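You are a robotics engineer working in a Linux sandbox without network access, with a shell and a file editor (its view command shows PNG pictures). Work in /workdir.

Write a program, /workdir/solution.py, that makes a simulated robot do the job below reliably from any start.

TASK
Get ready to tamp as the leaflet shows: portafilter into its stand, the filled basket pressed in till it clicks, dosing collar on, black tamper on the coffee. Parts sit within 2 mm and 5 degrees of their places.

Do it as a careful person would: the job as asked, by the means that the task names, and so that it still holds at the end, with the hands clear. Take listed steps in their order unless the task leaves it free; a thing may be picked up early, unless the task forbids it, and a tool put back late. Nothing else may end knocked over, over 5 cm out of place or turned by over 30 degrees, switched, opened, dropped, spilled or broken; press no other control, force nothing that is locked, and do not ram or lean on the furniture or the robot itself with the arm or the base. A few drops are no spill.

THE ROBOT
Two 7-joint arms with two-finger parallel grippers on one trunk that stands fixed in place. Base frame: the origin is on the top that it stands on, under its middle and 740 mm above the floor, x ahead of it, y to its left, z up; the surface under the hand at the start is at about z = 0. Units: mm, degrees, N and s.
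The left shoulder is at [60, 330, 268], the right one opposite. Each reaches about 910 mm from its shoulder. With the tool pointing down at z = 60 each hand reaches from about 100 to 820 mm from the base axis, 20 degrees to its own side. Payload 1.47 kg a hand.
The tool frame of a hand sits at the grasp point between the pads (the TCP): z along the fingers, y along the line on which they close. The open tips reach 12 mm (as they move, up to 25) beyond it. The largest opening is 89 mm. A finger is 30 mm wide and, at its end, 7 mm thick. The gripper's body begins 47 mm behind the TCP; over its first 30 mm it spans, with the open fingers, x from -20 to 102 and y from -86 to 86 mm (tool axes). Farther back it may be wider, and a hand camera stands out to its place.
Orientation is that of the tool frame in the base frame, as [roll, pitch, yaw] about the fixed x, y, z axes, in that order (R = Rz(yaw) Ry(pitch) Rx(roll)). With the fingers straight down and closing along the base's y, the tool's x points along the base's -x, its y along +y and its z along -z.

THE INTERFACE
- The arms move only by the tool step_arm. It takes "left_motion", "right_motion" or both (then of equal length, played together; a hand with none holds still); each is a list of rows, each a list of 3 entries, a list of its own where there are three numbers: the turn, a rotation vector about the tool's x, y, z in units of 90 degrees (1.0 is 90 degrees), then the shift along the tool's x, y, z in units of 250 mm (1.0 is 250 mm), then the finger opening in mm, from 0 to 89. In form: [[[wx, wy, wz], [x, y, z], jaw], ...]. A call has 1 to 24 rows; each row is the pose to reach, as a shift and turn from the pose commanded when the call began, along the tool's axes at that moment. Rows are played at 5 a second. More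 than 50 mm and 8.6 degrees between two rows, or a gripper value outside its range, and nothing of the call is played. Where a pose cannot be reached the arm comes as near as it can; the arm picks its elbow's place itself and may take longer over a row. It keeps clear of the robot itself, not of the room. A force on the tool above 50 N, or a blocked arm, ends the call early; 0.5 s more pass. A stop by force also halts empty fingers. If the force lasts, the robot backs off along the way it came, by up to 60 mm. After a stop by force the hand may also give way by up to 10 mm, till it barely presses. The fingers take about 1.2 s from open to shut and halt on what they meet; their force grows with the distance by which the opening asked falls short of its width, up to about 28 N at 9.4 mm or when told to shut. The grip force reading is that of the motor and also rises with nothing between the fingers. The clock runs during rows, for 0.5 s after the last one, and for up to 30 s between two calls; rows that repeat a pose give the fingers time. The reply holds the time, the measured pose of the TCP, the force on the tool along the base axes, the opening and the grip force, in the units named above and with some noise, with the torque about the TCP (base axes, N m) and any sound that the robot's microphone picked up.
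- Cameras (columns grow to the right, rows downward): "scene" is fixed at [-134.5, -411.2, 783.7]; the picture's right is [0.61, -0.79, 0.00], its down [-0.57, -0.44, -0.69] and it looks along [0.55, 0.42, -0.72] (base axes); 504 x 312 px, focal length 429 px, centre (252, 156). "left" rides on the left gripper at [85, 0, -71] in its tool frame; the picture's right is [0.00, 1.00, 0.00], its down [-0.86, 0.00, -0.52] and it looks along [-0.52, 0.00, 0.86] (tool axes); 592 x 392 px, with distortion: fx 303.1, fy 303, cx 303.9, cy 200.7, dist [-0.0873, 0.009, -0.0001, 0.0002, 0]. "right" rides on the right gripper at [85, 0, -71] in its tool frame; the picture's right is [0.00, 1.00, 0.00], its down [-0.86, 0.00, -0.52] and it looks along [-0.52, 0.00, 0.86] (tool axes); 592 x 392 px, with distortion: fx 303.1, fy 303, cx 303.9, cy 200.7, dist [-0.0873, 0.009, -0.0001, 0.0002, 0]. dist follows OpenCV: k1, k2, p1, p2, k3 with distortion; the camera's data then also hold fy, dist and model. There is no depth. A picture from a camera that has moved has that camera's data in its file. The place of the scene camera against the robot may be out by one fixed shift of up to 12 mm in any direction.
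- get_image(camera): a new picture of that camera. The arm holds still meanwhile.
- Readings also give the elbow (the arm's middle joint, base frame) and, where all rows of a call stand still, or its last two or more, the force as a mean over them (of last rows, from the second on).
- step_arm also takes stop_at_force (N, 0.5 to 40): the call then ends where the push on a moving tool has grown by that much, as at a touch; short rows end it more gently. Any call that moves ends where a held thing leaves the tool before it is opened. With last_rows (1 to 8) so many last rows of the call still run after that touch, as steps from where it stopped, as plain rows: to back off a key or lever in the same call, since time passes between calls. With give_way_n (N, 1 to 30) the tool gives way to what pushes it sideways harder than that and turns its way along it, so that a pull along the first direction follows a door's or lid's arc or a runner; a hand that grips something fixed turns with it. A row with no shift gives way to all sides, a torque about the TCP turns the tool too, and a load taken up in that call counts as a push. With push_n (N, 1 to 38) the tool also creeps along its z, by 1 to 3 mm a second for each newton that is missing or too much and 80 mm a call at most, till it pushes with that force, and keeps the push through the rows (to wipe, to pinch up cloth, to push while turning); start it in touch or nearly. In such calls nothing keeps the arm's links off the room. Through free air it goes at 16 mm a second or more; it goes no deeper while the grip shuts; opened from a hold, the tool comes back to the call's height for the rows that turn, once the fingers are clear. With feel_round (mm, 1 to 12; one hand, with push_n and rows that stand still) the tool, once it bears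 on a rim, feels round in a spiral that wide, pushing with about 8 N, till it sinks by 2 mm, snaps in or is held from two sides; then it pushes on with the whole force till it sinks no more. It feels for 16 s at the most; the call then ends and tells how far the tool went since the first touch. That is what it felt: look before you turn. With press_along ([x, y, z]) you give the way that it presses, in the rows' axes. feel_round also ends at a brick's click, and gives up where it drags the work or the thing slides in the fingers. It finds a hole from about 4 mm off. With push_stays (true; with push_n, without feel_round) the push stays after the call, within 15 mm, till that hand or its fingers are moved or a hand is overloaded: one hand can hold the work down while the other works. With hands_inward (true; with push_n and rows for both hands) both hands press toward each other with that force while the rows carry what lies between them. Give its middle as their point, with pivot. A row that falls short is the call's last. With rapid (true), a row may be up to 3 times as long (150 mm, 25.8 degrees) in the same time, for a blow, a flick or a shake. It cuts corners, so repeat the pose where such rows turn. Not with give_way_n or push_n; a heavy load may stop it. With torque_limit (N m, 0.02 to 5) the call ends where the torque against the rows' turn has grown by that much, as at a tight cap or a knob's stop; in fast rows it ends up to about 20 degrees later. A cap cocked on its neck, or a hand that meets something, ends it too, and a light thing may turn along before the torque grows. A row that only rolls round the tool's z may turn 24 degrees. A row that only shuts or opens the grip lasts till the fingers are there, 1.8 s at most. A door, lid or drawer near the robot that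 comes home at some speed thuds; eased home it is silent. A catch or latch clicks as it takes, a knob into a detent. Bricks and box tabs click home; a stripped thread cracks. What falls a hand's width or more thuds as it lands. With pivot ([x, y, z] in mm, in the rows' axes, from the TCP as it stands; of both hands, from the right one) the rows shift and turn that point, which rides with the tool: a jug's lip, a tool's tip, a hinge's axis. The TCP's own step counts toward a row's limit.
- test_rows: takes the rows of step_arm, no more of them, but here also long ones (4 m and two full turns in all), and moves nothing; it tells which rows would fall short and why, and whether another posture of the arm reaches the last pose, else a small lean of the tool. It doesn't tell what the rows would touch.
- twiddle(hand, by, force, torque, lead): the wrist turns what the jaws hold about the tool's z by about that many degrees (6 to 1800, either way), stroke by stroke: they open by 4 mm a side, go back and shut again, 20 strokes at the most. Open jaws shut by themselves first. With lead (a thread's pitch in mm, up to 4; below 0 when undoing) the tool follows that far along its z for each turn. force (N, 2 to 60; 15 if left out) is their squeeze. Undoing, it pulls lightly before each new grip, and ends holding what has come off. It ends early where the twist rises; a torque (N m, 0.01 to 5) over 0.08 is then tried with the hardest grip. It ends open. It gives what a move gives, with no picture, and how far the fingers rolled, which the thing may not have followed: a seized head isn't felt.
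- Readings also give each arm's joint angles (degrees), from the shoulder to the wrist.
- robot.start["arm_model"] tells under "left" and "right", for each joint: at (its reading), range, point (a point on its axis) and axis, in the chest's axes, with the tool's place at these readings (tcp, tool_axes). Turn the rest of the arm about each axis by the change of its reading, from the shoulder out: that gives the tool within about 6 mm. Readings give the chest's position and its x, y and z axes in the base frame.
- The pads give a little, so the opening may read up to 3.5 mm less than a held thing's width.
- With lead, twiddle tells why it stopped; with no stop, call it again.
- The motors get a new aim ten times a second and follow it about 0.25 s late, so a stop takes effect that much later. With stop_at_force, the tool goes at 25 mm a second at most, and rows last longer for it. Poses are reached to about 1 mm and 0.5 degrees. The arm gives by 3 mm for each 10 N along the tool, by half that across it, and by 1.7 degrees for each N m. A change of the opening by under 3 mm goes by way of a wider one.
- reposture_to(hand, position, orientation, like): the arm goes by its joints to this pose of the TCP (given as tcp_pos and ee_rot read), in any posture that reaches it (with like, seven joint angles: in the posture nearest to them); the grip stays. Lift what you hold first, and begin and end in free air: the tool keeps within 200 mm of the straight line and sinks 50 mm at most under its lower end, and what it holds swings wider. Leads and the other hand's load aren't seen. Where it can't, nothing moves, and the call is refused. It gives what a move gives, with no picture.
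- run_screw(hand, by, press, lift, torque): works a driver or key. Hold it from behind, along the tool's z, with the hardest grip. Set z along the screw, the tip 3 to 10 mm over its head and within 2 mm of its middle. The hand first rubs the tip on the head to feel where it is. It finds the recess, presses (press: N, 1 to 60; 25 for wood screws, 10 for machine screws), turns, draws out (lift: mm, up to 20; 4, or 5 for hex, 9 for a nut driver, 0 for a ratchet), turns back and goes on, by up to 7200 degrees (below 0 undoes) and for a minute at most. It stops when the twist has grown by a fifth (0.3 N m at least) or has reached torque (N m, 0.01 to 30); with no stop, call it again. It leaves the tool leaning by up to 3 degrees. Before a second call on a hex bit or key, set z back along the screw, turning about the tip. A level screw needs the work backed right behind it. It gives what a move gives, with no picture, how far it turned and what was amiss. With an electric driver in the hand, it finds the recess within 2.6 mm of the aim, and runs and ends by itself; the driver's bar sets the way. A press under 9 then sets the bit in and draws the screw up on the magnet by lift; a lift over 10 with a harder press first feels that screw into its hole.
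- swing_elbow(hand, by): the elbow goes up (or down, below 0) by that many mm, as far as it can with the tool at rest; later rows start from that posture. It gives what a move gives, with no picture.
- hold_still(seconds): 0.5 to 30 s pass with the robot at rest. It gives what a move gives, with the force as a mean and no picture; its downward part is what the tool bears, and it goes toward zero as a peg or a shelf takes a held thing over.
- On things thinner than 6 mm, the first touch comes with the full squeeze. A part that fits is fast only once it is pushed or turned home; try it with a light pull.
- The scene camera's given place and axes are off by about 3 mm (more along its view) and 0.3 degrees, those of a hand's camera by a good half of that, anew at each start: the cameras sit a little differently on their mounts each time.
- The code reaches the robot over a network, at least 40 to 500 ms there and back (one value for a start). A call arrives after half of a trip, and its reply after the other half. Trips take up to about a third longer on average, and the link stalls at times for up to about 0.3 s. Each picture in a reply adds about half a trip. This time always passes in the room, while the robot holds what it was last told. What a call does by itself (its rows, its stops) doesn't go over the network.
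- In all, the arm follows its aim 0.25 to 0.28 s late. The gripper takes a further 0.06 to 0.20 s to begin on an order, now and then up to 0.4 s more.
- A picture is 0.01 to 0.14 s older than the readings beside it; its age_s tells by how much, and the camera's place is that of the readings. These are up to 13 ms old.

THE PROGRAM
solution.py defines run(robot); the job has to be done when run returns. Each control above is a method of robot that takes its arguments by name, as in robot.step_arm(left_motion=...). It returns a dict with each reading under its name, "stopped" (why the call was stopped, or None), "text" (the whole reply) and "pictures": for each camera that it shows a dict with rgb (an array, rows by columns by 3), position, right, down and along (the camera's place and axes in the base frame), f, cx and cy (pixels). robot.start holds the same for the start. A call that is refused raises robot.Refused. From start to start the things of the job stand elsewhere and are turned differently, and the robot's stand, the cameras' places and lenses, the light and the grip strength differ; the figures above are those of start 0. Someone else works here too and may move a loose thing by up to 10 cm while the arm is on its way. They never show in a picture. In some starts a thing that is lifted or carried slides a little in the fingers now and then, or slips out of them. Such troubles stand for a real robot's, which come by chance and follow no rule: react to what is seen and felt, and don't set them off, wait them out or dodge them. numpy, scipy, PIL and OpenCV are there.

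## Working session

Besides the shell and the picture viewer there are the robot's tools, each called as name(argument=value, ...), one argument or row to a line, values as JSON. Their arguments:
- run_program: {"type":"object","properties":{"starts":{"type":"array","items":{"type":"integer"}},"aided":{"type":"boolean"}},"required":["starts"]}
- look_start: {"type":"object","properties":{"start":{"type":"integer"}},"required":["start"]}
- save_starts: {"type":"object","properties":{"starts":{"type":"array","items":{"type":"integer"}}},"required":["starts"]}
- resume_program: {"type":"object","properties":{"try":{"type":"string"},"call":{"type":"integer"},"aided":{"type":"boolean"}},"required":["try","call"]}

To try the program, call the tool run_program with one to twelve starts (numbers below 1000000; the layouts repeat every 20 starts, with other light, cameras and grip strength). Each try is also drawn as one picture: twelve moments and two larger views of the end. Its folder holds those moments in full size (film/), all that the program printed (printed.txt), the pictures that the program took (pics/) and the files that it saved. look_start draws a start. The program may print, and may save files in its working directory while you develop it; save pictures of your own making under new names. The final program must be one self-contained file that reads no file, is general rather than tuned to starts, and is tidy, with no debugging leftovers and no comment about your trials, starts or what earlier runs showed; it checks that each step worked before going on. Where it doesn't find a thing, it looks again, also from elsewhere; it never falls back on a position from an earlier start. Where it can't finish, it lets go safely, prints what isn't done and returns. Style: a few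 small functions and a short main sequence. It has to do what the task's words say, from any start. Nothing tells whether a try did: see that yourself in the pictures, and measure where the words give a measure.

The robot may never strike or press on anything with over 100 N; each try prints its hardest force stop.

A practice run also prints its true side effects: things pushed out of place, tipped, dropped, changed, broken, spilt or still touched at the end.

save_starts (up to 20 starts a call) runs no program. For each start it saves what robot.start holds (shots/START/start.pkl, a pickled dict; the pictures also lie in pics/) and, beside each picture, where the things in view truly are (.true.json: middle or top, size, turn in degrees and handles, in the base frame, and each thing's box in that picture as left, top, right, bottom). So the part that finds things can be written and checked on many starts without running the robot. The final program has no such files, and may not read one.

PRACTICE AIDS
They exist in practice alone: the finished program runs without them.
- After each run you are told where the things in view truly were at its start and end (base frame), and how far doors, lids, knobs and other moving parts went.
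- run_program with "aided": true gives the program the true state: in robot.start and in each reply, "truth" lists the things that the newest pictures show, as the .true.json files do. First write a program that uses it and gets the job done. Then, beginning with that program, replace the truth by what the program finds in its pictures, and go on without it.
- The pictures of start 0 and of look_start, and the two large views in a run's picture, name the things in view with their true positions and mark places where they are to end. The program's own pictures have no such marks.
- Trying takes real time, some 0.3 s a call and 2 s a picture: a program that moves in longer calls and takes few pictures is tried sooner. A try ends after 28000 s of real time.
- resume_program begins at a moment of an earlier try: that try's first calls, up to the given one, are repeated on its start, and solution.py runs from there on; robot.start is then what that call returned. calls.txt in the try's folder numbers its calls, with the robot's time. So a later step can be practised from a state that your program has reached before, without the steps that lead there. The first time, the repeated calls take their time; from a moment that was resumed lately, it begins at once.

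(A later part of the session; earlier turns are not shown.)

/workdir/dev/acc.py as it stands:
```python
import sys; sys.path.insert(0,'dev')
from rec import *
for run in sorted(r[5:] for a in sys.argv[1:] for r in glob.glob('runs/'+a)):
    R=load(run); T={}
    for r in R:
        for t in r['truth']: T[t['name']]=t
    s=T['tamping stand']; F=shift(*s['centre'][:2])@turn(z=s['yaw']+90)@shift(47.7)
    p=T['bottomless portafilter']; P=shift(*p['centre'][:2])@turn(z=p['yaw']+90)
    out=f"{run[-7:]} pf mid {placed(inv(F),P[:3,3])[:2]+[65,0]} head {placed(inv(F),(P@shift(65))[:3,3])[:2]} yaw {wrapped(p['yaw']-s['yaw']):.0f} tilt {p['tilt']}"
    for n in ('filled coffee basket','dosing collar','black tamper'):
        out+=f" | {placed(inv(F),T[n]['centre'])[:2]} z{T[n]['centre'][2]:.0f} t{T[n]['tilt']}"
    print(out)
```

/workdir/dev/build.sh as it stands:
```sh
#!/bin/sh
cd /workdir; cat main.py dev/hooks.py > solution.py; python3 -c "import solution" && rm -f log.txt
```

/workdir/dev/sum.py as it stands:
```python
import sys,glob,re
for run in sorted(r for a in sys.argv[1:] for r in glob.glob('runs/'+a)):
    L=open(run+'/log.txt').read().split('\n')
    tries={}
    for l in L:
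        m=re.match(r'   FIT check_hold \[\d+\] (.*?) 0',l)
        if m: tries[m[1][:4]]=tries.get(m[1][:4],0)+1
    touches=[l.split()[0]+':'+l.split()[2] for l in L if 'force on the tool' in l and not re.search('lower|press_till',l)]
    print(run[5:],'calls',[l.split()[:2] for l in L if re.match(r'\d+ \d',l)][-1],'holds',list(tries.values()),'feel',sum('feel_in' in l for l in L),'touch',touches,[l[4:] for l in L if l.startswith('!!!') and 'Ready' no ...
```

```bash
cd /workdir && sed -n 340,575p main.py
```

```text
def colour_shares(view, part, pose):
    """For each of the part's marks, the share of its points in view that have its colour."""
    shares = []
    for colour, points in part.marks:
        pixels = view.pixels(placed(pose, points))[None]
        clear = view.sample(view.clear, pixels)
        shares.append((clear * view.sample(view.colours[colour], pixels)).sum() / (clear.sum() + 0.1))
    return shares


def likely_poses(view, part):
    """The few places on the table whose colours match the part best, level and slanting."""
    yaws, grip = [0] if part.round else range(0, 360, 6), np.array(part.grip)
    scores, reach = np.zeros((len(yaws), *TABLE.shape[:2])), 46
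    for colour, points in part.marks:
        pixels = view.pixels(TABLE + [0, 0, points[0, 2]])
        clear = view.sample(view.clear, pixels)
        plan = clear * view.sample(view.colours[colour], pixels) + 0.3 * (1 - clear)
        for score, yaw in zip(scores, yaws):
            kernel = np.zeros((2 * reach + 1, 2 * reach + 1), np.float32)
            cells = np.rint(placed(turn(z=yaw), points)[:, :2] / CELL).astype(int) + reach
            np.add.at(kernel, tuple(cells.T), 1 / len(points) / len(part.marks))
            score += cv2.filter2D(plan, -1, kernel, borderType=cv2.BORDER_CONSTANT)
    for _ in range(4):
        k, i, j = np.unravel_index(scores.argmax(), scores.shape)
        if scores[k, i, j] < 0.6:
            return
        for slant in SLANTS if part.round else SLANTS[:1]:
            yield shift(*TABLE[i, j] + grip) @ slant @ shift(*-grip) @ turn(z=yaws[k])
        scores[:, norm(TABLE - TABLE[i, j], axis=2) < 40] = 0


def recognise(view, part, guess):
    """The part's pose near a rough guess, and a score: 0 if outline or colours are wrong."""
    if part is STAND:
        pose, support = measure([view], part, shift(z=-guess[2, 3]) @ guess, 4, 1, 0)
    else:
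        pose, support = measure([view], part, guess, 3.5, 3, 5 if part.round else 3)
    shares = colour_shares(view, part, pose)
    if support < GOOD_FIT or shares[0] < 0.65:
        return pose, 0.0
    return pose, support + np.mean(shares) - 0.012 * tilt(pose)


def search(views, parts, guess=None):
    """The poses of those parts that show; each place goes to the part that matches it best."""
    found = {}
    matches = [(part, *recognise(view, part, pose)) for view, part in product(views, parts)
               for pose in (likely_poses(view, part) if guess is None else [guess])]
    for part, pose, score in sorted(matches, key=lambda match: -match[2]):
        if score > 1.1 and all(norm((pose - other)[:2, 3]) > 52 for other in found.values()):
            found.setdefault(part, pose)
    return found


# ---------------------------------------------------------------- the arms

SHOULDER = np.array([60.0, 330.0])
OPEN = 89.0
REST = (330, 480, 340, 90, 15)


def tip_reach(opening):
    """How far the fingertips reach beyond the TCP."""
    return np.interp(opening, [0, 20, 35, 58, 68, 89], [24.4, 25.4, 24.7, 21.7, 19.4, 12.4])


def finger_hulls(opening):
    """Point sets in the tool frame whose hulls cover the fingers and their links."""
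    inner, tip = opening / 2, tip_reach(opening)
    finger = np.r_[lattice([-16, 16], [inner - 1, inner + 9], [tip]),
                   lattice([-16, 18], [inner - 1, inner + 20], [tip - 36])]
    links = np.r_[lattice([-18, 20], [inner - 1, inner + 30], [tip - 32]),
                  lattice([-20, 26], [inner - 1, 105], [-50])]
    return [hull * [1, sign, 1] for hull in (finger, links) for sign in (1, -1)]


def open_finger_outline(_eye):
    edges = [([15, 47.5, 10.6], [15, 51, 10.6]), ([11, 44.4, 10.6], [-11, 44.4, 10.6]),
             ([-14.2, 44.4, 8], [-14.2, 44.4, -18]), ([15, 52.1, 9], [15, 52.1, 0])]
    return [line(a, b, 1.0) * [1, sign, 1] for a, b in edges for sign in (1, -1)]


class Arm:
    """One arm with its hand and camera; `load` and `in_hand` tell what it holds, and how."""

    def __init__(self, robot, side):
        self.robot, self.side, self.sign = robot, side, 1 if side == 'left' else -1
        self.model = {k: np.array(v, float) for k, v in robot.start['arm_model'][side].items()}
        self.chest = shift(*robot.start['chest position'])
        self.mount, self.table_colour = np.array([85.0, 0.0, -71.0]), None
        self.jaw, self.clicked = OPEN, False
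        self.load = self.in_hand = self.taken_from = None
        self.note(robot.start)
        self.told = self.pose

    def note(self, reply):
        self.pose = shift(*reply[f'{self.side}_tcp_pos'])
        self.pose[:3, :3] = Rotation.from_euler(
            'xyz', reply[f'{self.side}_ee_rot'], degrees=True).as_matrix()
        self.width = reply[f'{self.side}_grip_width']
        self.force = norm(reply[f'{self.side}_force'])
        self.joints = reply[f'{self.side}_joint angles']
        sound = reply.get('text', '').partition('heard:')[2].partition('\n')[0]
        self.clicked |= 'snap' in sound or 'click' in sound
        return reply

    def mind_load(self):
        if self.load and self.width < self.load.width - 12:
            part, self.load = self.load, None
            raise Lost(part, 'is not in the hand')

    def tool_at(self, joints):
        model, pose = self.model, self.chest
        turns = Rotation.from_rotvec(model['axis'] * (joints - model['at'])[:, None], True)
        for rotation, point in zip(turns.as_matrix(), model['point']):
            pose = pose @ np.r_[np.c_[rotation, point - rotation @ point], [[0, 0, 0, 1]]]
        return pose @ np.r_[np.c_[model['tool_axes'].T, model['tcp']], [[0, 0, 0, 1]]]

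    def bearing(self, pose):
        """Direction and distance of the wrist from the shoulder, and the last joint's angle."""
        wrist = placed(pose, [0, 0, -258])[:2] - SHOULDER * [1, self.sign]
        camera = pose[:2, 0] + pose[2, 0] * pose[:2, 2] / (1 - pose[2, 2])    # once levelled
        return heading(wrist), norm(wrist), self.sign * wrapped(heading(camera) - heading(wrist))

    def posture(self, pose, swivel):
        """Joint angles for a pose with the elbow swung by about `swivel`, or None."""
        def miss(joints):
            error = inv(pose) @ self.tool_at(joints)
            return np.r_[error[:3, 3], 5 * turn_of(error), 0.1 * (joints[2] - swivel)]

        direction, _, roll = self.bearing(pose)
        low, high = self.model['range'].T + [[8], [-8]]
        low[5] = -10    # the wrist stays unflipped
        guess = np.clip([-self.sign * direction, -10, swivel, 120, 0, 60, roll], low + 1, high - 1)
        best = least_squares(miss, guess, bounds=(low, high), max_nfev=40)
        return best.x.tolist() if norm(best.fun[:6]) < 2 else None

    def travel(self, pose):
        """Goes by the joints, through free air."""
        angles = Rotation.from_matrix(pose[:3, :3]).as_euler('xyz', degrees=True).tolist()
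        for joints in filter(None, (self.posture(pose, by) for by in (0, -30, 30, -60, 60))):
            if self.load:
                self.carry(joints, pose[2, 3])
            with suppress(self.robot.Refused):
                self.note(self.robot.reposture_to(hand=self.side, position=pose[:3, 3].tolist(),
                                                  orientation=angles, like=joints))
                self.told = pose if apart(self.pose, pose)[0] < 6 else self.pose
                self.mind_load()
                if self.told is pose and self.force < 12:
                    return
                break
        raise Setback(f'the {self.side} arm cannot get there')

    def carry(self, joints, height):
        """Takes the load along the joints' way at a gentle pace, without sagging."""
        heights = np.linspace(self.told[2, 3], height, 5)
        for between, z in zip(np.linspace(self.joints, joints, 5)[1:], heights[1:]):
            waypoint = self.tool_at(between)
            waypoint[2, 3] = z
            if self.glide(waypoint, pace=20):
                raise Setback(f'the {self.side} arm met something')

    def rows(self, pose, pace):
        """One call's rows toward a pose, `pace` mm apart, and the pose that they lead to."""
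        change = inv(self.told) @ pose
        way, angle = change[:3, 3], turn_of(change)
        count = int(1 + max(norm(way) / pace, norm(angle) / 6))
        shares = np.arange(1, min(count, 24) + 1) / count
        rows = [[(k * angle / 90).tolist(), (k * way / 250).tolist(), self.jaw] for k in shares]
        return ({f'{self.side}_motion': rows},
                self.told @ shift(*shares[-1] * way) @ turn(*shares[-1] * angle))

    def reaches(self, pose):
        return 'every row is in reach' in self.robot.test_rows(**self.rows(pose, 20)[0])['text']

    def glide(self, pose, touch=None, pace=15.0):
        """Goes in a straight line; returns whether a push (of `touch` N) stopped it."""
        guard = {'stop_at_force': touch} if touch else {}
        for _ in range(5):
            motion, end = self.rows(pose, pace)
            stopped = self.note(self.robot.step_arm(**motion, **guard))['stopped']
            if stopped or apart(self.pose, end)[0] > 6:
                way = end[:3, 3] - self.told[:3, 3]
                share = (self.pose - self.told)[:3, 3] @ way / (way @ way + 1e-9)
                end = shift(*self.told[:3, 3] + share * way - self.pose[:3, 3]) @ self.pose
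                end = end if apart(self.pose, end)[0] < 2 else self.pose
            self.told = end
            self.mind_load()
            if stopped and 'force' in stopped:
                return True
            if max(apart(end, pose)) < 0.2:
                break
        return False

    def feel_in(self):
        """Feels round on the edge that the load stands on, till it sinks in."""
        down = (self.told[:3, :3].T @ [0, 0, -1]).tolist()
        still = {f'{self.side}_motion': [[[0, 0, 0], [0, 0, 0], self.jaw]] * 3}
        self.note(self.robot.step_arm(**still, push_n=4, feel_round=3, press_along=down))
        self.told = self.pose
        self.mind_load()

    def rise(self, height):
        self.glide(shift(z=height) @ self.told)

    def set_jaw(self, opening):
        self.jaw = float(opening)
        self.glide(self.told)

    def picture(self):
        self.note(self.robot.hold_still(seconds=0.5))
        self.mind_load()
        return self.robot.get_image(camera=self.side)['pictures'][self.side]

    def look(self):
        view = View(self.picture(), placed(self.pose, self.mount), self.table_colour)
        for hull in finger_hulls(self.width):
            view.hide(placed(self.pose, hull))
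        return view

    def calibrate(self):
        """Takes the table's colour, and the camera's place from where the open fingers show."""
        picture = self.picture()
        self.table_colour = np.median(picture['rgb'][:220, 100:500].reshape(-1, 3), axis=0)
        view = View(picture, placed(self.pose, self.mount), self.table_colour)
        fingers, support = fit([view], open_finger_outline, self.pose, [2, 2, 2, 0, 0, 0])
        if support > GOOD_FIT:
            self.mount = self.mount - (inv(self.pose) @ fingers)[:3, 3]

    def station(self, x, y, z, yaw, lean):
        """A pose that is given for the left arm and mirrored for the right one."""
        return shift(x, self.sign * y, z) @ hanging(self.sign * yaw, lean)

    def withdraw(self):
        """Rises clear of all things and goes to rest at its own side."""
```

```bash
cd /workdir && sh dev/build.sh && ls -la solution.py
```

```text
-rw-r--r-- 1 agent agent 45515 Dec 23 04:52 solution.py
```

run_program(
  starts=[68,69,70,71,72,73,74,75,27,45,46,58],
  aided=true,
)

```text
start 68: the program ran to its end; ended at 303 s after 196 calls; force stops 0; side effects: none; picture: runs/025_start68/film.png
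truly, at the start (base frame, mm): tamping stand middle [275.0, 36.0, 28.0], turned 89.0 degrees; bottomless portafilter middle [374.0, 231.0, 21.0], turned 159.0 degrees; dosing collar middle [341.0, -105.0, 22.0], turned -92.0 degrees; black tamper middle [404.0, -238.0, 52.0], turned 147.0 degrees; filled coffee basket middle [166.0, -199.0, 20.0], turned 159.0 degrees; tamping leaflet middle [565.0, 100.0, 133.0], turned -90.0 degrees; tamping fittings board middle [284.0, -152.0, 4.0], turned -92.0 degrees; empty filter basket middle [226.0, -98.0, 20.0], turned -92.0 degrees; tamping parts board middle [291.0, 275.0, 4.0], turned -96.0 degrees
truly, at the end (base frame, mm): tamping stand middle [275.0, 36.0, 28.0], turned 89.0 degrees; bottomless portafilter middle [293.0, 35.0, 53.0], turned 88.0 degrees; dosing collar middle [228.0, 38.0, 75.0], turned -84.0 degrees; black tamper middle [228.0, 38.0, 100.0], turned 178.0 degrees; filled coffee basket middle [228.0, 38.0, 56.0], turned 158.0 degrees; green t-shirt middle [202.0, 683.0, 44.0], its own corners (two of the hem, then the upper outer ends) [[194.0, 777.0, 4.0], [221.0, 673.0, 2.0], [73.0, 764.0, 12.0], [262.0, 752.0, 1.0]], the middle of its top edge [170.0, 573.0, 4.0], 12% lying open; tamping parts board middle [291.0, 275.0, 4.0], turned -96.0 degrees
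Ready to tamp.

start 69: the program ran to its end; ended at 308 s after 201 calls; force stops 0; side effects: none; picture: runs/025_start69/film.png
truly, at the start (base frame, mm): tamping stand middle [273.0, 19.0, 28.0], turned -83.0 degrees; bottomless portafilter middle [345.0, 151.0, 21.0], turned -85.0 degrees; dosing collar middle [366.0, -132.0, 22.0], turned 12.0 degrees; black tamper middle [409.0, -276.0, 52.0], turned -48.0 degrees; filled coffee basket middle [192.0, -291.0, 20.0], turned 170.0 degrees; tamping leaflet middle [570.0, 65.0, 133.0], turned -90.0 degrees; tamping fittings board middle [289.0, -193.0, 4.0], turned -91.0 degrees; tamping parts board middle [290.0, 210.0, 4.0], turned -90.0 degrees; empty filter basket middle [230.0, -139.0, 20.0], turned -91.0 degrees
truly, at the end (base frame, mm): tamping stand middle [273.0, 19.0, 28.0], turned -83.0 degrees; bottomless portafilter middle [256.0, 17.0, 53.0], turned -82.0 degrees; dosing collar middle [321.0, 26.0, 75.0], turned 37.0 degrees; black tamper middle [321.0, 26.0, 100.0], turned -26.0 degrees; filled coffee basket middle [321.0, 26.0, 56.0], turned -178.0 degrees; green t-shirt middle [203.0, 633.0, 44.0], its own corners (two of the hem, then the upper outer ends) [[194.0, 727.0, 4.0], [222.0, 623.0, 2.0], [74.0, 714.0, 12.0], [262.0, 702.0, 1.0]], the middle of its top edge [170.0, 523.0, 4.0], 12% lying open; tamping parts board middle [290.0, 210.0, 4.0], turned -90.0 degrees; tamping fittings board middle [289.0, -193.0, 4.0], turned -91.0 degrees
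Ready to tamp.

start 70: the program ran to its end; ended at 392 s after 200 calls; force stops 0; side effects: none; picture: runs/025_start70/film.png
truly, at the start (base frame, mm): tamping stand middle [344.0, -83.0, 28.0], turned -95.0 degrees; bottomless portafilter middle [382.0, 136.0, 21.0], turned 131.0 degrees; dosing collar middle [422.0, -209.0, 22.0], turned -77.0 degrees; black tamper middle [396.0, -447.0, 44.0], turned 102.0 degrees; filled coffee basket middle [236.0, -406.0, 19.0], turned -117.0 degrees; tamping leaflet middle [607.0, -50.0, 133.0], turned -90.0 degrees; tamping parts board middle [331.0, 121.0, 4.0], turned -97.0 degrees; tamping fittings board middle [341.0, -293.0, 4.0], turned -88.0 degrees; empty filter basket middle [279.0, -243.0, 20.0], turned -88.0 degrees
truly, at the end (base frame, mm): tamping stand middle [344.0, -83.0, 28.0], turned -95.0 degrees; bottomless portafilter middle [327.0, -82.0, 53.0], turned -94.0 degrees; dosing collar middle [392.0, -87.0, 75.0], turned -82.0 degrees; black tamper middle [392.0, -87.0, 100.0], turned 111.0 degrees; filled coffee basket middle [392.0, -87.0, 56.0], turned -75.0 degrees; green t-shirt middle [252.0, 533.0, 44.0], its own corners (two of the hem, then the upper outer ends) [[244.0, 627.0, 4.0], [272.0, 523.0, 2.0], [123.0, 614.0, 12.0], [312.0, 602.0, 1.0]], the middle of its top edge [220.0, 423.0, 4.0], 12% lying open; tamping fittings board middle [342.0, -293.0, 4.0], turned -88.0 degrees; empty filter basket middle [279.0, -243.0, 20.0], turned -88.0 degrees
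dosing collar: the upturned collar is not where it was expected
Ready to tamp.

start 71: the program ran to its end; ended at 395 s after 225 calls; force stops 0; side effects: none; picture: runs/025_start71/film.png
truly, at the start (base frame, mm): tamping stand middle [329.0, 10.0, 28.0], turned -90.0 degrees; bottomless portafilter middle [257.0, 191.0, 21.0], turned -146.0 degrees; dosing collar middle [226.0, -242.0, 22.0], turned 163.0 degrees; black tamper middle [465.0, -316.0, 48.0], turned -171.0 degrees; filled coffee basket middle [372.0, -352.0, 12.0], turned 19.0 degrees; tamping leaflet middle [611.0, 24.0, 133.0], turned -92.0 degrees; tamping fittings board middle [340.0, -190.0, 4.0], turned -90.0 degrees; empty filter basket middle [280.0, -138.0, 20.0], turned -90.0 degrees; tamping parts board middle [331.0, 201.0, 4.0], turned -90.0 degrees
truly, at the end (base frame, mm): tamping stand middle [329.0, 10.0, 28.0], turned -90.0 degrees; bottomless portafilter middle [313.0, 10.0, 53.0], turned -90.0 degrees; dosing collar middle [377.0, 11.0, 75.0], turned 148.0 degrees; black tamper middle [378.0, 11.0, 100.0], turned -91.0 degrees; filled coffee basket middle [378.0, 11.0, 56.0], turned 21.0 degrees; green t-shirt middle [252.0, 633.0, 44.0], its own corners (two of the hem, then the upper outer ends) [[244.0, 727.0, 4.0], [271.0, 623.0, 2.0], [123.0, 714.0, 12.0], [312.0, 702.0, 1.0]], the middle of its top edge [220.0, 523.0, 4.0], 12% lying open; tamping parts board middle [331.0, 201.0, 4.0], turned -90.0 degrees; tamping fittings board middle [340.0, -190.0, 4.0], turned -90.0 degrees
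dosing collar: the upturned collar is not where it was expected
tamper: the tamper is not where it was expected
Ready to tamp.

start 72: the program ran to its end; ended at 320 s after 199 calls; force stops 0; side effects: none; picture: runs/025_start72/film.png
truly, at the start (base frame, mm): tamping stand middle [371.0, 2.0, 28.0], turned 82.0 degrees; bottomless portafilter middle [303.0, 297.0, 21.0], turned -149.0 degrees; dosing collar middle [132.0, -172.0, 14.0], turned -87.0 degrees; black tamper middle [347.0, -320.0, 49.0], turned -115.0 degrees; filled coffee basket middle [234.0, -280.0, 20.0], turned -146.0 degrees; tamping fittings board middle [348.0, -195.0, 4.0], turned -91.0 degrees; tamping leaflet middle [610.0, 64.0, 133.0], turned -90.0 degrees; tamping parts board middle [350.0, 226.0, 4.0], turned -79.0 degrees; empty filter basket middle [289.0, -142.0, 20.0], turned -91.0 degrees
truly, at the end (base frame, mm): tamping stand middle [371.0, 2.0, 28.0], turned 82.0 degrees; bottomless portafilter middle [389.0, -1.0, 53.0], turned 80.0 degrees; dosing collar middle [324.0, 10.0, 75.0], turned -82.0 degrees; black tamper middle [325.0, 10.0, 100.0], turned -95.0 degrees; filled coffee basket middle [324.0, 10.0, 56.0], turned -142.0 degrees; green t-shirt middle [252.0, 633.0, 44.0], its own corners (two of the hem, then the upper outer ends) [[244.0, 727.0, 4.0], [271.0, 623.0, 2.0], [123.0, 714.0, 12.0], [312.0, 702.0, 1.0]], the middle of its top edge [220.0, 523.0, 4.0], 12% lying open; tamping parts board middle [350.0, 226.0, 4.0], turned -79.0 degrees; tamping fittings board middle [348.0, -195.0, 4.0], turned -91.0 degrees
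Ready to tamp.

start 73: the program ran to its end; ended at 714 s after 382 calls; force stops 0; side effects: none; picture: runs/025_start73/film.png
truly, at the start (base frame, mm): tamping stand middle [313.0, 13.0, 28.0], turned -100.0 degrees; bottomless portafilter middle [237.0, 202.0, 19.0], turned 87.0 degrees; dosing collar middle [406.0, -165.0, 22.0], turned -99.0 degrees; black tamper middle [366.0, -288.0, 52.0], turned -57.0 degrees; tamping leaflet middle [603.0, 26.0, 133.0], turned -90.0 degrees; tamping fittings board middle [344.0, -206.0, 4.0], turned -99.0 degrees; empty filter basket middle [292.0, -146.0, 20.0], turned -99.0 degrees; tamping parts board middle [363.0, 212.0, 4.0], turned -89.0 degrees
truly, at the end (base frame, mm): tamping stand middle [313.0, 13.0, 28.0], turned -100.0 degrees; bottomless portafilter middle [295.0, 16.0, 53.0], turned -101.0 degrees; dosing collar middle [360.0, 3.0, 75.0], turned -62.0 degrees; filled coffee basket middle [360.0, 4.0, 56.0], turned 170.0 degrees; green t-shirt middle [252.0, 633.0, 44.0], its own corners (two of the hem, then the upper outer ends) [[244.0, 727.0, 4.0], [271.0, 623.0, 2.0], [123.0, 714.0, 12.0], [312.0, 702.0, 1.0]], the middle of its top edge [220.0, 523.0, 4.0], 12% lying open; tamping parts board middle [363.0, 212.0, 4.0], turned -89.0 degrees; tamping fittings board middle [344.0, -206.0, 4.0], turned -99.0 degrees
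filled basket: the filled basket does not go home
filled basket: the filled basket is not in the hand
dosing collar: the upturned collar is not where it was expected
dosing collar: the dosing collar is not in the hand
dosing collar: the dosing collar is not in the hand
Ready to tamp.

start 74: the program ran to its end; ended at 362 s after 195 calls; force stops 0; side effects: none; picture: runs/025_start74/film.png
truly, at the start (base frame, mm): tamping stand middle [223.0, 0.0, 28.0], turned -82.0 degrees; bottomless portafilter middle [247.0, 216.0, 21.0], turned 39.0 degrees; dosing collar middle [440.0, -142.0, 22.0], turned -131.0 degrees; black tamper middle [386.0, -293.0, 52.0], turned 104.0 degrees; filled coffee basket middle [263.0, -258.0, 20.0], turned -22.0 degrees; tamping leaflet middle [617.0, 19.0, 133.0], turned -89.0 degrees; tamping parts board middle [335.0, 213.0, 4.0], turned -86.0 degrees; tamping fittings board middle [340.0, -190.0, 4.0], turned -90.0 degrees; empty filter basket middle [280.0, -138.0, 20.0], turned -90.0 degrees
truly, at the end (base frame, mm): tamping stand middle [223.0, 0.0, 28.0], turned -82.0 degrees; bottomless portafilter middle [206.0, -3.0, 53.0], turned -81.0 degrees; dosing collar middle [270.0, 8.0, 75.0], turned -137.0 degrees; black tamper middle [271.0, 8.0, 100.0], turned 128.0 degrees; filled coffee basket middle [270.0, 8.0, 56.0], turned 18.0 degrees; green t-shirt middle [252.0, 633.0, 44.0], its own corners (two of the hem, then the upper outer ends) [[244.0, 727.0, 4.0], [271.0, 623.0, 2.0], [123.0, 714.0, 12.0], [312.0, 702.0, 1.0]], the middle of its top edge [220.0, 523.0, 4.0], 12% lying open; tamping parts board middle [335.0, 213.0, 4.0], turned -86.0 degrees; tamping fittings board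 middle [340.0, -190.0, 4.0], turned -90.0 degrees
Ready to tamp.

start 75: the program ran to its end; ended at 298 s after 195 calls; force stops 0; side effects: none; picture: runs/025_start75/film.png
truly, at the start (base frame, mm): tamping stand middle [331.0, 17.0, 28.0], turned -92.0 degrees; bottomless portafilter middle [332.0, 288.0, 21.0], turned -102.0 degrees; dosing collar middle [371.0, -104.0, 22.0], turned 167.0 degrees; black tamper middle [370.0, -202.0, 52.0], turned -46.0 degrees; filled coffee basket middle [240.0, -253.0, 20.0], turned 25.0 degrees; tamping parts board middle [340.0, 202.0, 4.0], turned -87.0 degrees; tamping leaflet middle [607.0, -45.0, 133.0], turned -86.0 degrees; tamping fittings board middle [340.0, -190.0, 4.0], turned -90.0 degrees; empty filter basket middle [280.0, -138.0, 20.0], turned -90.0 degrees
truly, at the end (base frame, mm): tamping stand middle [331.0, 17.0, 28.0], turned -92.0 degrees; bottomless portafilter middle [313.0, 17.0, 53.0], turned -92.0 degrees; dosing collar middle [378.0, 14.0, 75.0], turned 165.0 degrees; black tamper middle [378.0, 14.0, 100.0], turned -34.0 degrees; filled coffee basket middle [378.0, 14.0, 56.0], turned 37.0 degrees; green t-shirt middle [252.0, 633.0, 44.0], its own corners (two of the hem, then the upper outer ends) [[244.0, 727.0, 4.0], [271.0, 623.0, 2.0], [123.0, 714.0, 12.0], [312.0, 702.0, 1.0]], the middle of its top edge [220.0, 523.0, 4.0], 12% lying open; tamping parts board middle [340.0, 202.0, 4.0], turned -87.0 degrees; tamping fittings board middle [340.0, -190.0, 4.0], turned -90.0 degrees
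Ready to tamp.

start 27: the program ran to its end; ended at 417 s after 249 calls; force stops 0; side effects: none; picture: runs/025_start27/film.png
truly, at the start (base frame, mm): tamping stand middle [301.0, 6.0, 28.0], turned 103.0 degrees; bottomless portafilter middle [240.0, 248.0, 21.0], turned 26.0 degrees; dosing collar middle [430.0, -167.0, 22.0], turned 41.0 degrees; black tamper middle [341.0, -304.0, 52.0], turned -163.0 degrees; filled coffee basket middle [218.0, -299.0, 20.0], turned 178.0 degrees; tamping leaflet middle [608.0, -17.0, 133.0], turned -93.0 degrees; tamping parts board middle [332.0, 227.0, 4.0], turned -83.0 degrees; tamping fittings board middle [350.0, -209.0, 4.0], turned -95.0 degrees; empty filter basket middle [295.0, -152.0, 20.0], turned -95.0 degrees
truly, at the end (base frame, mm): tamping stand middle [301.0, 6.0, 28.0], turned 103.0 degrees; bottomless portafilter middle [319.0, 10.0, 53.0], turned 102.0 degrees; dosing collar middle [255.0, -4.0, 75.0], turned 37.0 degrees; black tamper middle [256.0, -4.0, 100.0], turned -137.0 degrees; filled coffee basket middle [255.0, -3.0, 56.0], turned 177.0 degrees; green t-shirt middle [252.0, 633.0, 44.0], its own corners (two of the hem, then the upper outer ends) [[244.0, 727.0, 4.0], [271.0, 623.0, 2.0], [123.0, 714.0, 12.0], [312.0, 702.0, 1.0]], the middle of its top edge [220.0, 523.0, 4.0], 12% lying open; tamping parts board middle [332.0, 227.0, 4.0], turned -83.0 degrees; tamping fittings board middle [350.0, -209.0, 4.0], turned -95.0 degrees
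filled basket: the filled basket is not in the hand
filled basket: the filled basket is not in the hand
dosing collar: the upturned collar is not where it was expected
Ready to tamp.

start 45: the program ran to its end; ended at 387 s after 254 calls; force stops 0; side effects: none; picture: runs/025_start45/film.png
truly, at the start (base frame, mm): tamping stand middle [323.0, 3.0, 28.0], turned -87.0 degrees; bottomless portafilter middle [302.0, 178.0, 21.0], turned 55.0 degrees; dosing collar middle [186.0, -155.0, 19.0], turned -3.0 degrees; black tamper middle [399.0, -352.0, 44.0], turned -98.0 degrees; filled coffee basket middle [203.0, -273.0, 18.0], turned -102.0 degrees; tamping leaflet middle [595.0, 10.0, 133.0], turned -92.0 degrees; tamping parts board middle [335.0, 208.0, 4.0], turned -90.0 degrees; tamping fittings board middle [340.0, -190.0, 4.0], turned -90.0 degrees; empty filter basket middle [280.0, -138.0, 20.0], turned -90.0 degrees
truly, at the end (base frame, mm): tamping stand middle [323.0, 3.0, 28.0], turned -87.0 degrees; bottomless portafilter middle [306.0, 2.0, 53.0], turned -86.0 degrees; dosing collar middle [372.0, 6.0, 75.0], turned -17.0 degrees; filled coffee basket middle [371.0, 6.0, 56.0], turned -74.0 degrees; green t-shirt middle [252.0, 633.0, 44.0], its own corners (two of the hem, then the upper outer ends) [[244.0, 727.0, 4.0], [271.0, 623.0, 2.0], [123.0, 714.0, 12.0], [312.0, 702.0, 1.0]], the middle of its top edge [220.0, 523.0, 4.0], 12% lying open; tamping parts board middle [335.0, 208.0, 4.0], turned -90.0 degrees; tamping fittings board middle [340.0, -190.0, 4.0], turned -90.0 degrees
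filled basket: the filled basket is not where it was expected
filled basket: the filled basket is not in the hand
dosing collar: the upturned collar is not where it was expected
Ready to tamp.

start 46: the program ran to its end; ended at 932 s after 455 calls; force stops 0; side effects: none; picture: runs/025_start46/film.png
truly, at the start (base frame, mm): tamping stand middle [336.0, 113.0, 28.0], turned -88.0 degrees; bottomless portafilter middle [273.0, 329.0, 21.0], turned -37.0 degrees; dosing collar middle [343.0, -173.0, 22.0], turned -114.0 degrees; black tamper middle [491.0, -176.0, 48.0], turned -50.0 degrees; filled coffee basket middle [225.0, -152.0, 20.0], turned 126.0 degrees; tamping fittings board middle [341.0, -90.0, 4.0], turned -89.0 degrees; empty filter basket middle [280.0, -39.0, 20.0], turned -89.0 degrees; tamping leaflet middle [614.0, 95.0, 133.0], turned -88.0 degrees; tamping parts board middle [340.0, 310.0, 4.0], turned -90.0 degrees
truly, at the end (base frame, mm): tamping stand middle [336.0, 113.0, 28.0], turned -88.0 degrees; bottomless portafilter middle [318.0, 113.0, 53.0], turned -88.0 degrees; dosing collar middle [343.0, -173.0, 22.0], turned -114.0 degrees; black tamper middle [491.0, -176.0, 48.0], turned -50.0 degrees; filled coffee basket middle [98.0, -191.0, 12.0], turned 102.0 degrees; tamping parts board middle [340.0, 310.0, 4.0], turned -90.0 degrees; green t-shirt middle [252.0, 733.0, 44.0], its own corners (two of the hem, then the upper outer ends) [[244.0, 827.0, 4.0], [271.0, 723.0, 2.0], [123.0, 814.0, 12.0], [312.0, 802.0, 1.0]], the middle of its top edge [220.0, 623.0, 4.0], 12% lying open
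portafilter: the portafilter is not in the hand
filled basket: the filled basket is not in the hand
filled basket: the filled basket is nowhere to be seen
filled basket: the filled basket is nowhere to be seen
filled basket: the filled basket is nowhere to be seen
filled basket: the filled basket is nowhere to be seen
filled basket: the filled basket is nowhere to be seen
filled basket: the filled basket is nowhere to be seen
filled basket: the filled basket is nowhere to be seen
filled basket: the filled basket is nowhere to be seen
filled basket: the filled basket is nowhere to be seen
filled basket: the filled basket is nowhere to be seen
filled basket: the filled basket is nowhere to be seen
Not done: filled basket, dosing collar, tamper

start 58: the program ran to its end; ended at 397 s after 215 calls; force stops 0; side effects: none; picture: runs/025_start58/film.png
truly, at the start (base frame, mm): tamping stand middle [351.0, 10.0, 28.0], turned -91.0 degrees; bottomless portafilter middle [260.0, 335.0, 19.0], turned -9.0 degrees; dosing collar middle [223.0, -328.0, 18.0], turned -132.0 degrees; black tamper middle [470.0, -276.0, 52.0], turned -44.0 degrees; tamping leaflet middle [609.0, 24.0, 133.0], turned -88.0 degrees; tamping fittings board middle [359.0, -193.0, 4.0], turned -89.0 degrees; empty filter basket middle [298.0, -142.0, 20.0], turned -89.0 degrees; tamping parts board middle [347.0, 220.0, 4.0], turned -88.0 degrees
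truly, at the end (base frame, mm): tamping stand middle [351.0, 10.0, 28.0], turned -91.0 degrees; bottomless portafilter middle [333.0, 9.0, 53.0], turned -90.0 degrees; dosing collar middle [399.0, 8.0, 75.0], turned -72.0 degrees; black tamper middle [399.0, 9.0, 100.0], turned -30.0 degrees; filled coffee basket middle [398.0, 9.0, 56.0], turned -57.0 degrees; green t-shirt middle [252.0, 633.0, 44.0], its own corners (two of the hem, then the upper outer ends) [[244.0, 727.0, 4.0], [271.0, 623.0, 2.0], [123.0, 714.0, 12.0], [312.0, 702.0, 1.0]], the middle of its top edge [220.0, 523.0, 4.0], 12% lying open; tamping parts board middle [347.0, 220.0, 4.0], turned -88.0 degrees; tamping fittings board middle [359.0, -193.0, 4.0], turned -89.0 degrees
dosing collar: the upturned collar is not where it was expected
Ready to tamp.
```

```bash
cd /workdir && python3 dev/sum.py '025_*' | cut -c1-260; python3 dev/acc.py '025_*'; grep -n -E "^!!!|SEARCH.*filled" runs/025_start46/log.txt | head -40
```

```text
025_start27 calls ['249', '416.8'] holds [7, 7, 5, 5] feel 0 touch [] ['filled basket: the filled basket is not in the hand', 'filled basket: the filled basket is not in the hand', 'dosing collar: the upturned collar is not where it was expected'] OK
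025_start45 calls ['254', '387.4'] holds [7, 8, 5, 5] feel 0 touch ['22:pick.reach_round.descend.glide'] ['filled basket: the filled basket is not where it was expected', 'filled basket: the filled basket is not in the hand', 'dosing collar: the upturned colla
025_start46 calls ['455', '932.3'] holds [7, 2] feel 0 touch ['45:pick.reach_round.descend.glide'] ['portafilter: the portafilter is not in the hand', 'filled basket: the filled basket is not in the hand', 'filled basket: the filled basket is nowhere to be see
025_start58 calls ['215', '397.2'] holds [6, 8, 5, 5] feel 0 touch [] ['dosing collar: the upturned collar is not where it was expected'] OK
025_start68 calls ['196', '302.5'] holds [6, 5, 5, 5] feel 1 touch [] [] OK
025_start69 calls ['201', '307.5'] holds [6, 6, 5, 5] feel 1 touch [] [] OK
025_start70 calls ['200', '392.0'] holds [6, 5, 5, 5] feel 0 touch [] ['dosing collar: the upturned collar is not where it was expected'] OK
025_start71 calls ['225', '394.7'] holds [8, 5, 5, 5] feel 0 touch ['22:pick.reach_round.descend.glide'] ['dosing collar: the upturned collar is not where it was expected', 'tamper: the tamper is not where it was expected'] OK
025_start72 calls ['199', '319.9'] holds [6, 5, 5, 5] feel 1 touch [] [] OK
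025_start73 calls ['382', '713.6'] holds [7, 23, 7, 5] feel 1 touch ['165:put_back.glide'] ['filled basket: the filled basket does not go home', 'filled basket: the filled basket is not in the hand', 'dosing collar: the upturned collar is not where it was expe
025_start74 calls ['195', '361.7'] holds [6, 5, 5, 5] feel 0 touch [] [] OK
025_start75 calls ['195', '297.7'] holds [6, 5, 5, 5] feel 0 touch [] [] OK
start27 pf mid [-1.1  0.2] head [-1.1 -1. ] yaw -1 tilt 0 | [-0.9 -1.6] z56 t0 | [-0.6 -0.6] z75 t0 | [-1.6 -0.4] z100 t0
start45 pf mid [ 0.3 -0.1] head [0.3 1. ] yaw 1 tilt 0 | [0.4 0.5] z56 t0 | [1.4 0.4] z75 t0 | [1.4 0.4] z100 t0
start46 pf mid [-0.7  0.6] head [-0.7  0.6] yaw 0 tilt 0 | [-296.2 -295.5] z12 t180 | [ -50.7 -286.1] z22 t0 | [  97.1 -294.2] z48 t10
start58 pf mid [-0.7 -1.3] head [-0.7 -0.2] yaw 1 tilt 0 | [-0.7 -0.2] z56 t0 | [ 0.3 -1.2] z75 t0 | [ 0.3 -0.2] z100 t0
start68 pf mid [-0.7  0.7] head [-0.7 -0.4] yaw -1 tilt 0 | [-0.7 -1.2] z56 t0 | [-0.7 -1.2] z75 t0 | [-0.7 -1.2] z100 t0
start69 pf mid [0.2 0.1] head [0.2 1.2] yaw 1 tilt 0 | [0.8 1.1] z56 t0 | [0.8 1.1] z75 t0 | [0.8 1.1] z100 t0
start70 pf mid [ 0.3 -0.5] head [0.3 0.6] yaw 1 tilt 0 | [0.5 0.2] z56 t0 | [0.5 0.2] z75 t0 | [0.5 0.2] z100 t0
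start71 pf mid [1.3 0. ] head [1.3 0. ] yaw 0 tilt 0 | [1.3 1. ] z56 t0 | [0.3 1. ] z75 t0 | [1.3 1. ] z100 t0
start72 pf mid [-0.9  0.5] head [-1.  -1.8] yaw -2 tilt 0 | [-0.  -1.4] z56 t0 | [-0.  -1.4] z75 t0 | [-1.  -1.5] z100 t0
start73 pf mid [-0.9 -0.2] head [-1.  -1.3] yaw -1 tilt 0 | [ 0.1 -0.7] z56 t0 | [ 0.3 -1.7] z75 t0 | [ 0.1 -0.7] z100 t0
start74 pf mid [ 0.  -0.6] head [0.  0.5] yaw 1 tilt 0 | [-0.   1.4] z56 t0 | [-0.   1.4] z75 t0 | [0.9 1.2] z100 t0
start75 pf mid [-0.7 -0.6] head [-0.7 -0.6] yaw 0 tilt 0 | [-0.6 -1.4] z56 t0 | [-0.6 -1.4] z75 t0 | [-0.6 -1.4] z100 t0
12:   SEARCH [0, 1] filled basket [ 223.  -150.3    2.7] ERR [-1.9  1.6 -5.3  0.   0.6]
25:!!! portafilter: the portafilter is not in the hand
36:   SEARCH [5, 6] filled basket [ 222.7 -150.5    2.6] ERR [-2.2  1.4 -5.4  0.   1. ]
79:   SEARCH [16, 17] filled basket [ 222.9 -150.6    2.5] ERR [-1.9  1.3 -5.5  0.   1.3]
94:!!! filled basket: the filled basket is not in the hand
104:   SEARCH [22, 23] filled basket None
113:   SEARCH [24, 25] filled basket None
122:   SEARCH [26, 27] filled basket None
131:   SEARCH [28, 29] filled basket None
134:!!! filled basket: the filled basket is nowhere to be seen
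141:   SEARCH [30, 31] filled basket None
150:   SEARCH [32, 33] filled basket None
159:   SEARCH [34, 35] filled basket None
168:   SEARCH [36, 37] filled basket None
171:!!! filled basket: the filled basket is nowhere to be seen
178:   SEARCH [38, 39] filled basket None
187:   SEARCH [40, 41] filled basket None
196:   SEARCH [42, 43] filled basket None
205:   SEARCH [44, 45] filled basket None
208:!!! filled basket: the filled basket is nowhere to be seen
215:   SEARCH [46, 47] filled basket None
224:   SEARCH [48, 49] filled basket None
233:   SEARCH [50, 51] filled basket None
242:   SEARCH [52, 53] filled basket None
245:!!! filled basket: the filled basket is nowhere to be seen
252:   SEARCH [54, 55] filled basket None
261:   SEARCH [56, 57] filled basket None
270:   SEARCH [58, 59] filled basket None
279:   SEARCH [60, 61] filled basket None
282:!!! filled basket: the filled basket is nowhere to be seen
289:   SEARCH [62, 63] filled basket None
298:   SEARCH [64, 65] filled basket None
307:   SEARCH [66, 67] filled basket None
316:   SEARCH [68, 69] filled basket None
319:!!! filled basket: the filled basket is nowhere to be seen
326:   SEARCH [70, 71] filled basket None
335:   SEARCH [72, 73] filled basket None
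344:   SEARCH [74, 75] filled basket None
353:   SEARCH [76, 77] filled basket None
356:!!! filled basket: the filled basket is nowhere to be seen
```

View /workdir/runs/025_start46/film.png

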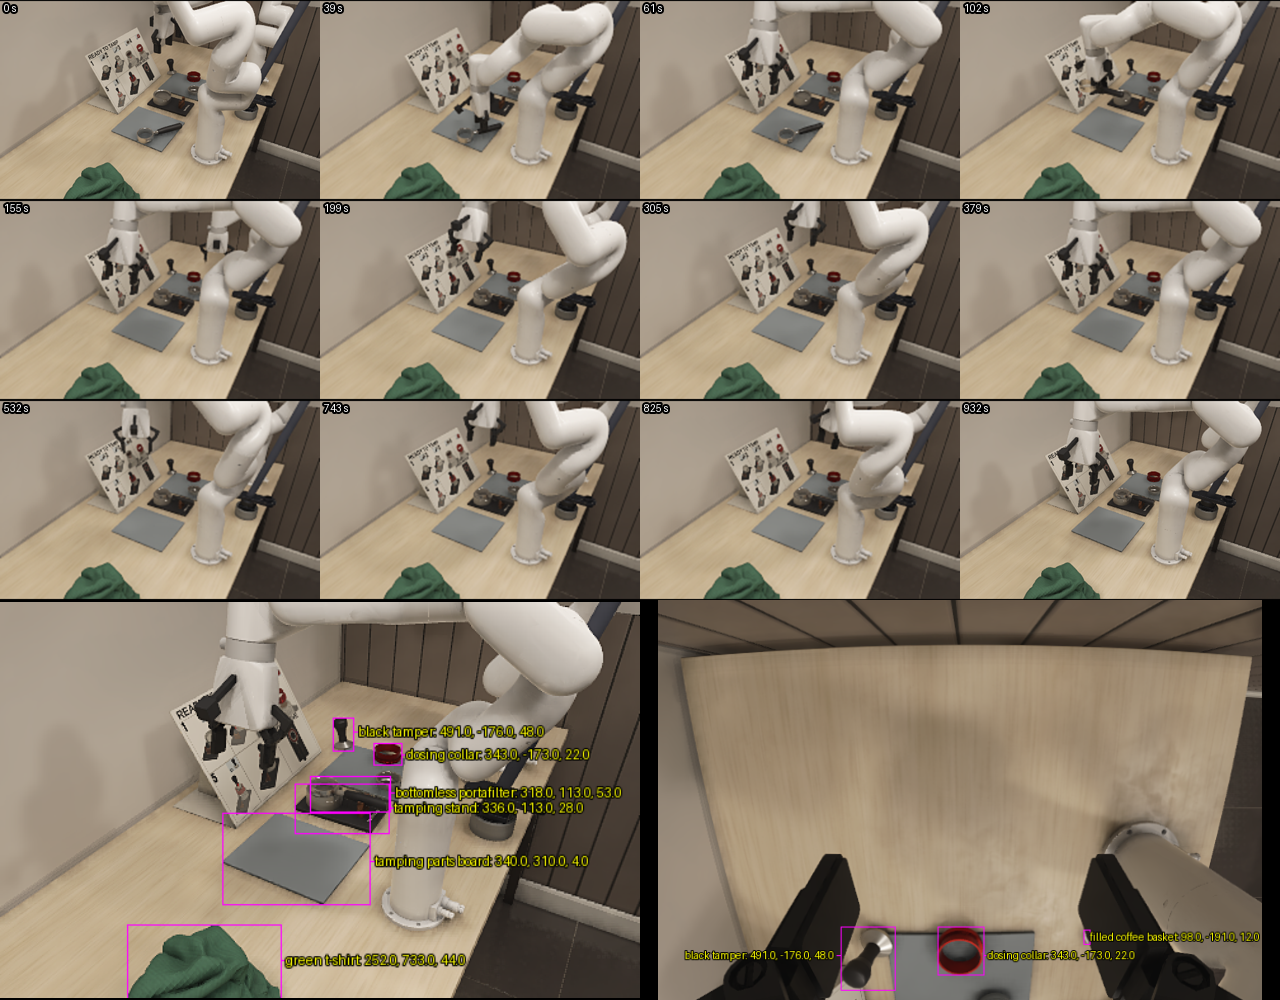

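```bash
cd /workdir && sed -n 13,26p runs/025_start46/log.txt | cut -c1-230; echo; sed -n 80,96p runs/025_start46/log.txt | cut -c1-250
```

```text
   SEARCH [0, 1] dosing collar [ 343.7 -172.4    4. ] ERR [ 0.7  0.7 -4.   0.   0.3]
   SEARCH [0, 1] tamper [ 485.5 -177.     5.8] ERR [ 0.8 -0.9  1.3  0.  -1.8]
15 33.3 pick.reach_round.hover_over.travel l [268.9, 322.4, 157.1] [-176.9, 0.4, 53.3] F [0.4, -0.5, 0.2] w 88.9 J [3, -51, 1, 168, -1, 66, 57]  
   FIT hover_over [2] portafilter 1.45 [310.9 381.4   0.4] tilt 3.2 moved [2.7 3. ] ERR [-0.2  0.6 -3.9  0.7  3.2]
18 test_rows every row is in reach
19 39.2 pick.reach_round.descend.glide l [272.3, 320.9, 69.5] [-174.4, -0.4, 53.5] F [0.0, 0.2, 0.2] w 49.8 J   
   FIT reach_round [3] portafilter 0.62 [312.5 381.5   8.8] tilt 1.1 moved [8.5 4.4] ERR [ 0.2  0.5 -0.4 -0.1  1.1]
   FIT reach_round [2, 3] portafilter 0.60 [312.6 381.6   9.1] tilt 1.7 moved [8.9 5. ] ERR [ 0.2  0.5 -0.8 -0.1  1.7]
22 43.0 pick.reach_round.descend.glide l [270.6, 322.5, 35.4] [-173.7, -5.8, 52.6] F [-0.3, -0.2, 0.7] w 49.8 J   
23 44.7 pick.grip.set_jaw.glide l [270.9, 322.2, 35.9] [-174.2, -5.8, 52.7] F [1.7, -0.1, 3.0] w 24.8 J   
   FIT check_hold [4] portafilter 0.58 [312.  381.4   8.5] tilt 0.7 moved [0.8 1.6] ERR [ 0.6  0.8 -0.1 -0.1  0.7]
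26 48.4 pick.lift.rise.glide l [269.4, 321.2, 115.4] [-173.9, -5.8, 52.7] F [0.3, 0.6, 0.6] w 0.0 J  stopped in row 8 (left hand): the held thing left the tool; the comman 
!!! portafilter: the portafilter is not in the hand
27 50.6 survey.withdraw.rise.glide l [268.8, 321.5, 230.2] [-173.9, -5.7, 52.7] F [-0.4, -0.2, 0.3] w 0.0 J   

   SEARCH [16, 17] dosing collar [ 343.9 -172.6    3.9] ERR [ 0.9  0.5 -4.1  0.   0.3]
   SEARCH [16, 17] tamper [ 484.  -176.5    6.2] ERR [ 0.3 -1.1  1.5  0.  -0.3]
86 154.9 pick.reach_round.hover_over.travel r [223.6, -150.4, 162.7] [179.0, 0.5, -74.9] F [-0.6, -0.5, -0.4] w 88.7 J [44, -44, 3, 164, 3, 60, 119]  
   FIT hover_over [18] filled basket 1.73 [ 224.3 -151.7    6.2] tilt 0.9 moved [4.1 0.5] ERR [-0.5  0.2 -1.8  0.   0.9]
89 test_rows every row is in reach
90 160.6 pick.reach_round.descend.glide r [225.6, -152.7, 79.4] [179.2, 0.7, -74.9] F [-0.9, -0.3, -0.4] w 88.7 J   
   FIT reach_round [19] filled basket 0.78 [ 224.2 -151.8    7.1] tilt 0.6 moved [0.9 0.5] ERR [-0.7  0.1 -0.9  0.   0.6]
   FIT reach_round [18, 19] filled basket 0.82 [ 224.3 -151.9    7. ] tilt 0.6 moved [0.8 0.4] ERR [-0.6  0.  -1.   0.   0.6]
93 164.3 pick.reach_round.descend.glide r [225.2, -152.5, 41.9] [179.6, 0.8, -74.9] F [0.3, -0.8, 0.7] w 88.7 J   
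94 166.3 pick.grip.set_jaw.glide r [225.3, -152.4, 42.0] [179.7, 0.4, -74.8] F [0.6, -0.2, -0.3] w 67.7 J   
   FIT check_hold [20] filled basket 0.71 [ 225.3 -152.3    7.8] tilt 0.2 moved [1.3 0.8] ERR [ 0.3 -0.3 -0.2  0.   0.2]
97 170.1 pick.lift.rise.glide r [225.5, -151.9, 150.0] [179.7, 0.4, -74.8] F [-0.1, 0.2, -0.2] w 67.7 J   
   FIT check_hold [21] filled basket 0.70 [ 225.2 -152.1  115.9] tilt 0.5 moved [0.3 0.3] ERR [ 0.1 -0.  -0.1  0.   0.5]
100 173.8 aim.travel.carry.glide r [266.0, -77.9, 154.5] [179.3, 1.0, -73.9] F [0.2, 0.4, -0.3] w 0.2 J  stopped in row 5 (right hand): the held thing left the tool; the comma ['heard: thud']
!!! filled basket: the filled basket is not in the hand
101 175.7 survey.withdraw.rise.glide r [265.6, -79.1, 230.4] [179.3, 1.0, -73.9] F [0.1, 0.0, -0.7] w 0.2 J   
102 177.8 survey.withdraw.set_jaw.glide r [265.7, -79.0, 230.0] [179.3, 1.0, -73.9] F [0.8, 0.2, -1.0] w 88.8 J   
```

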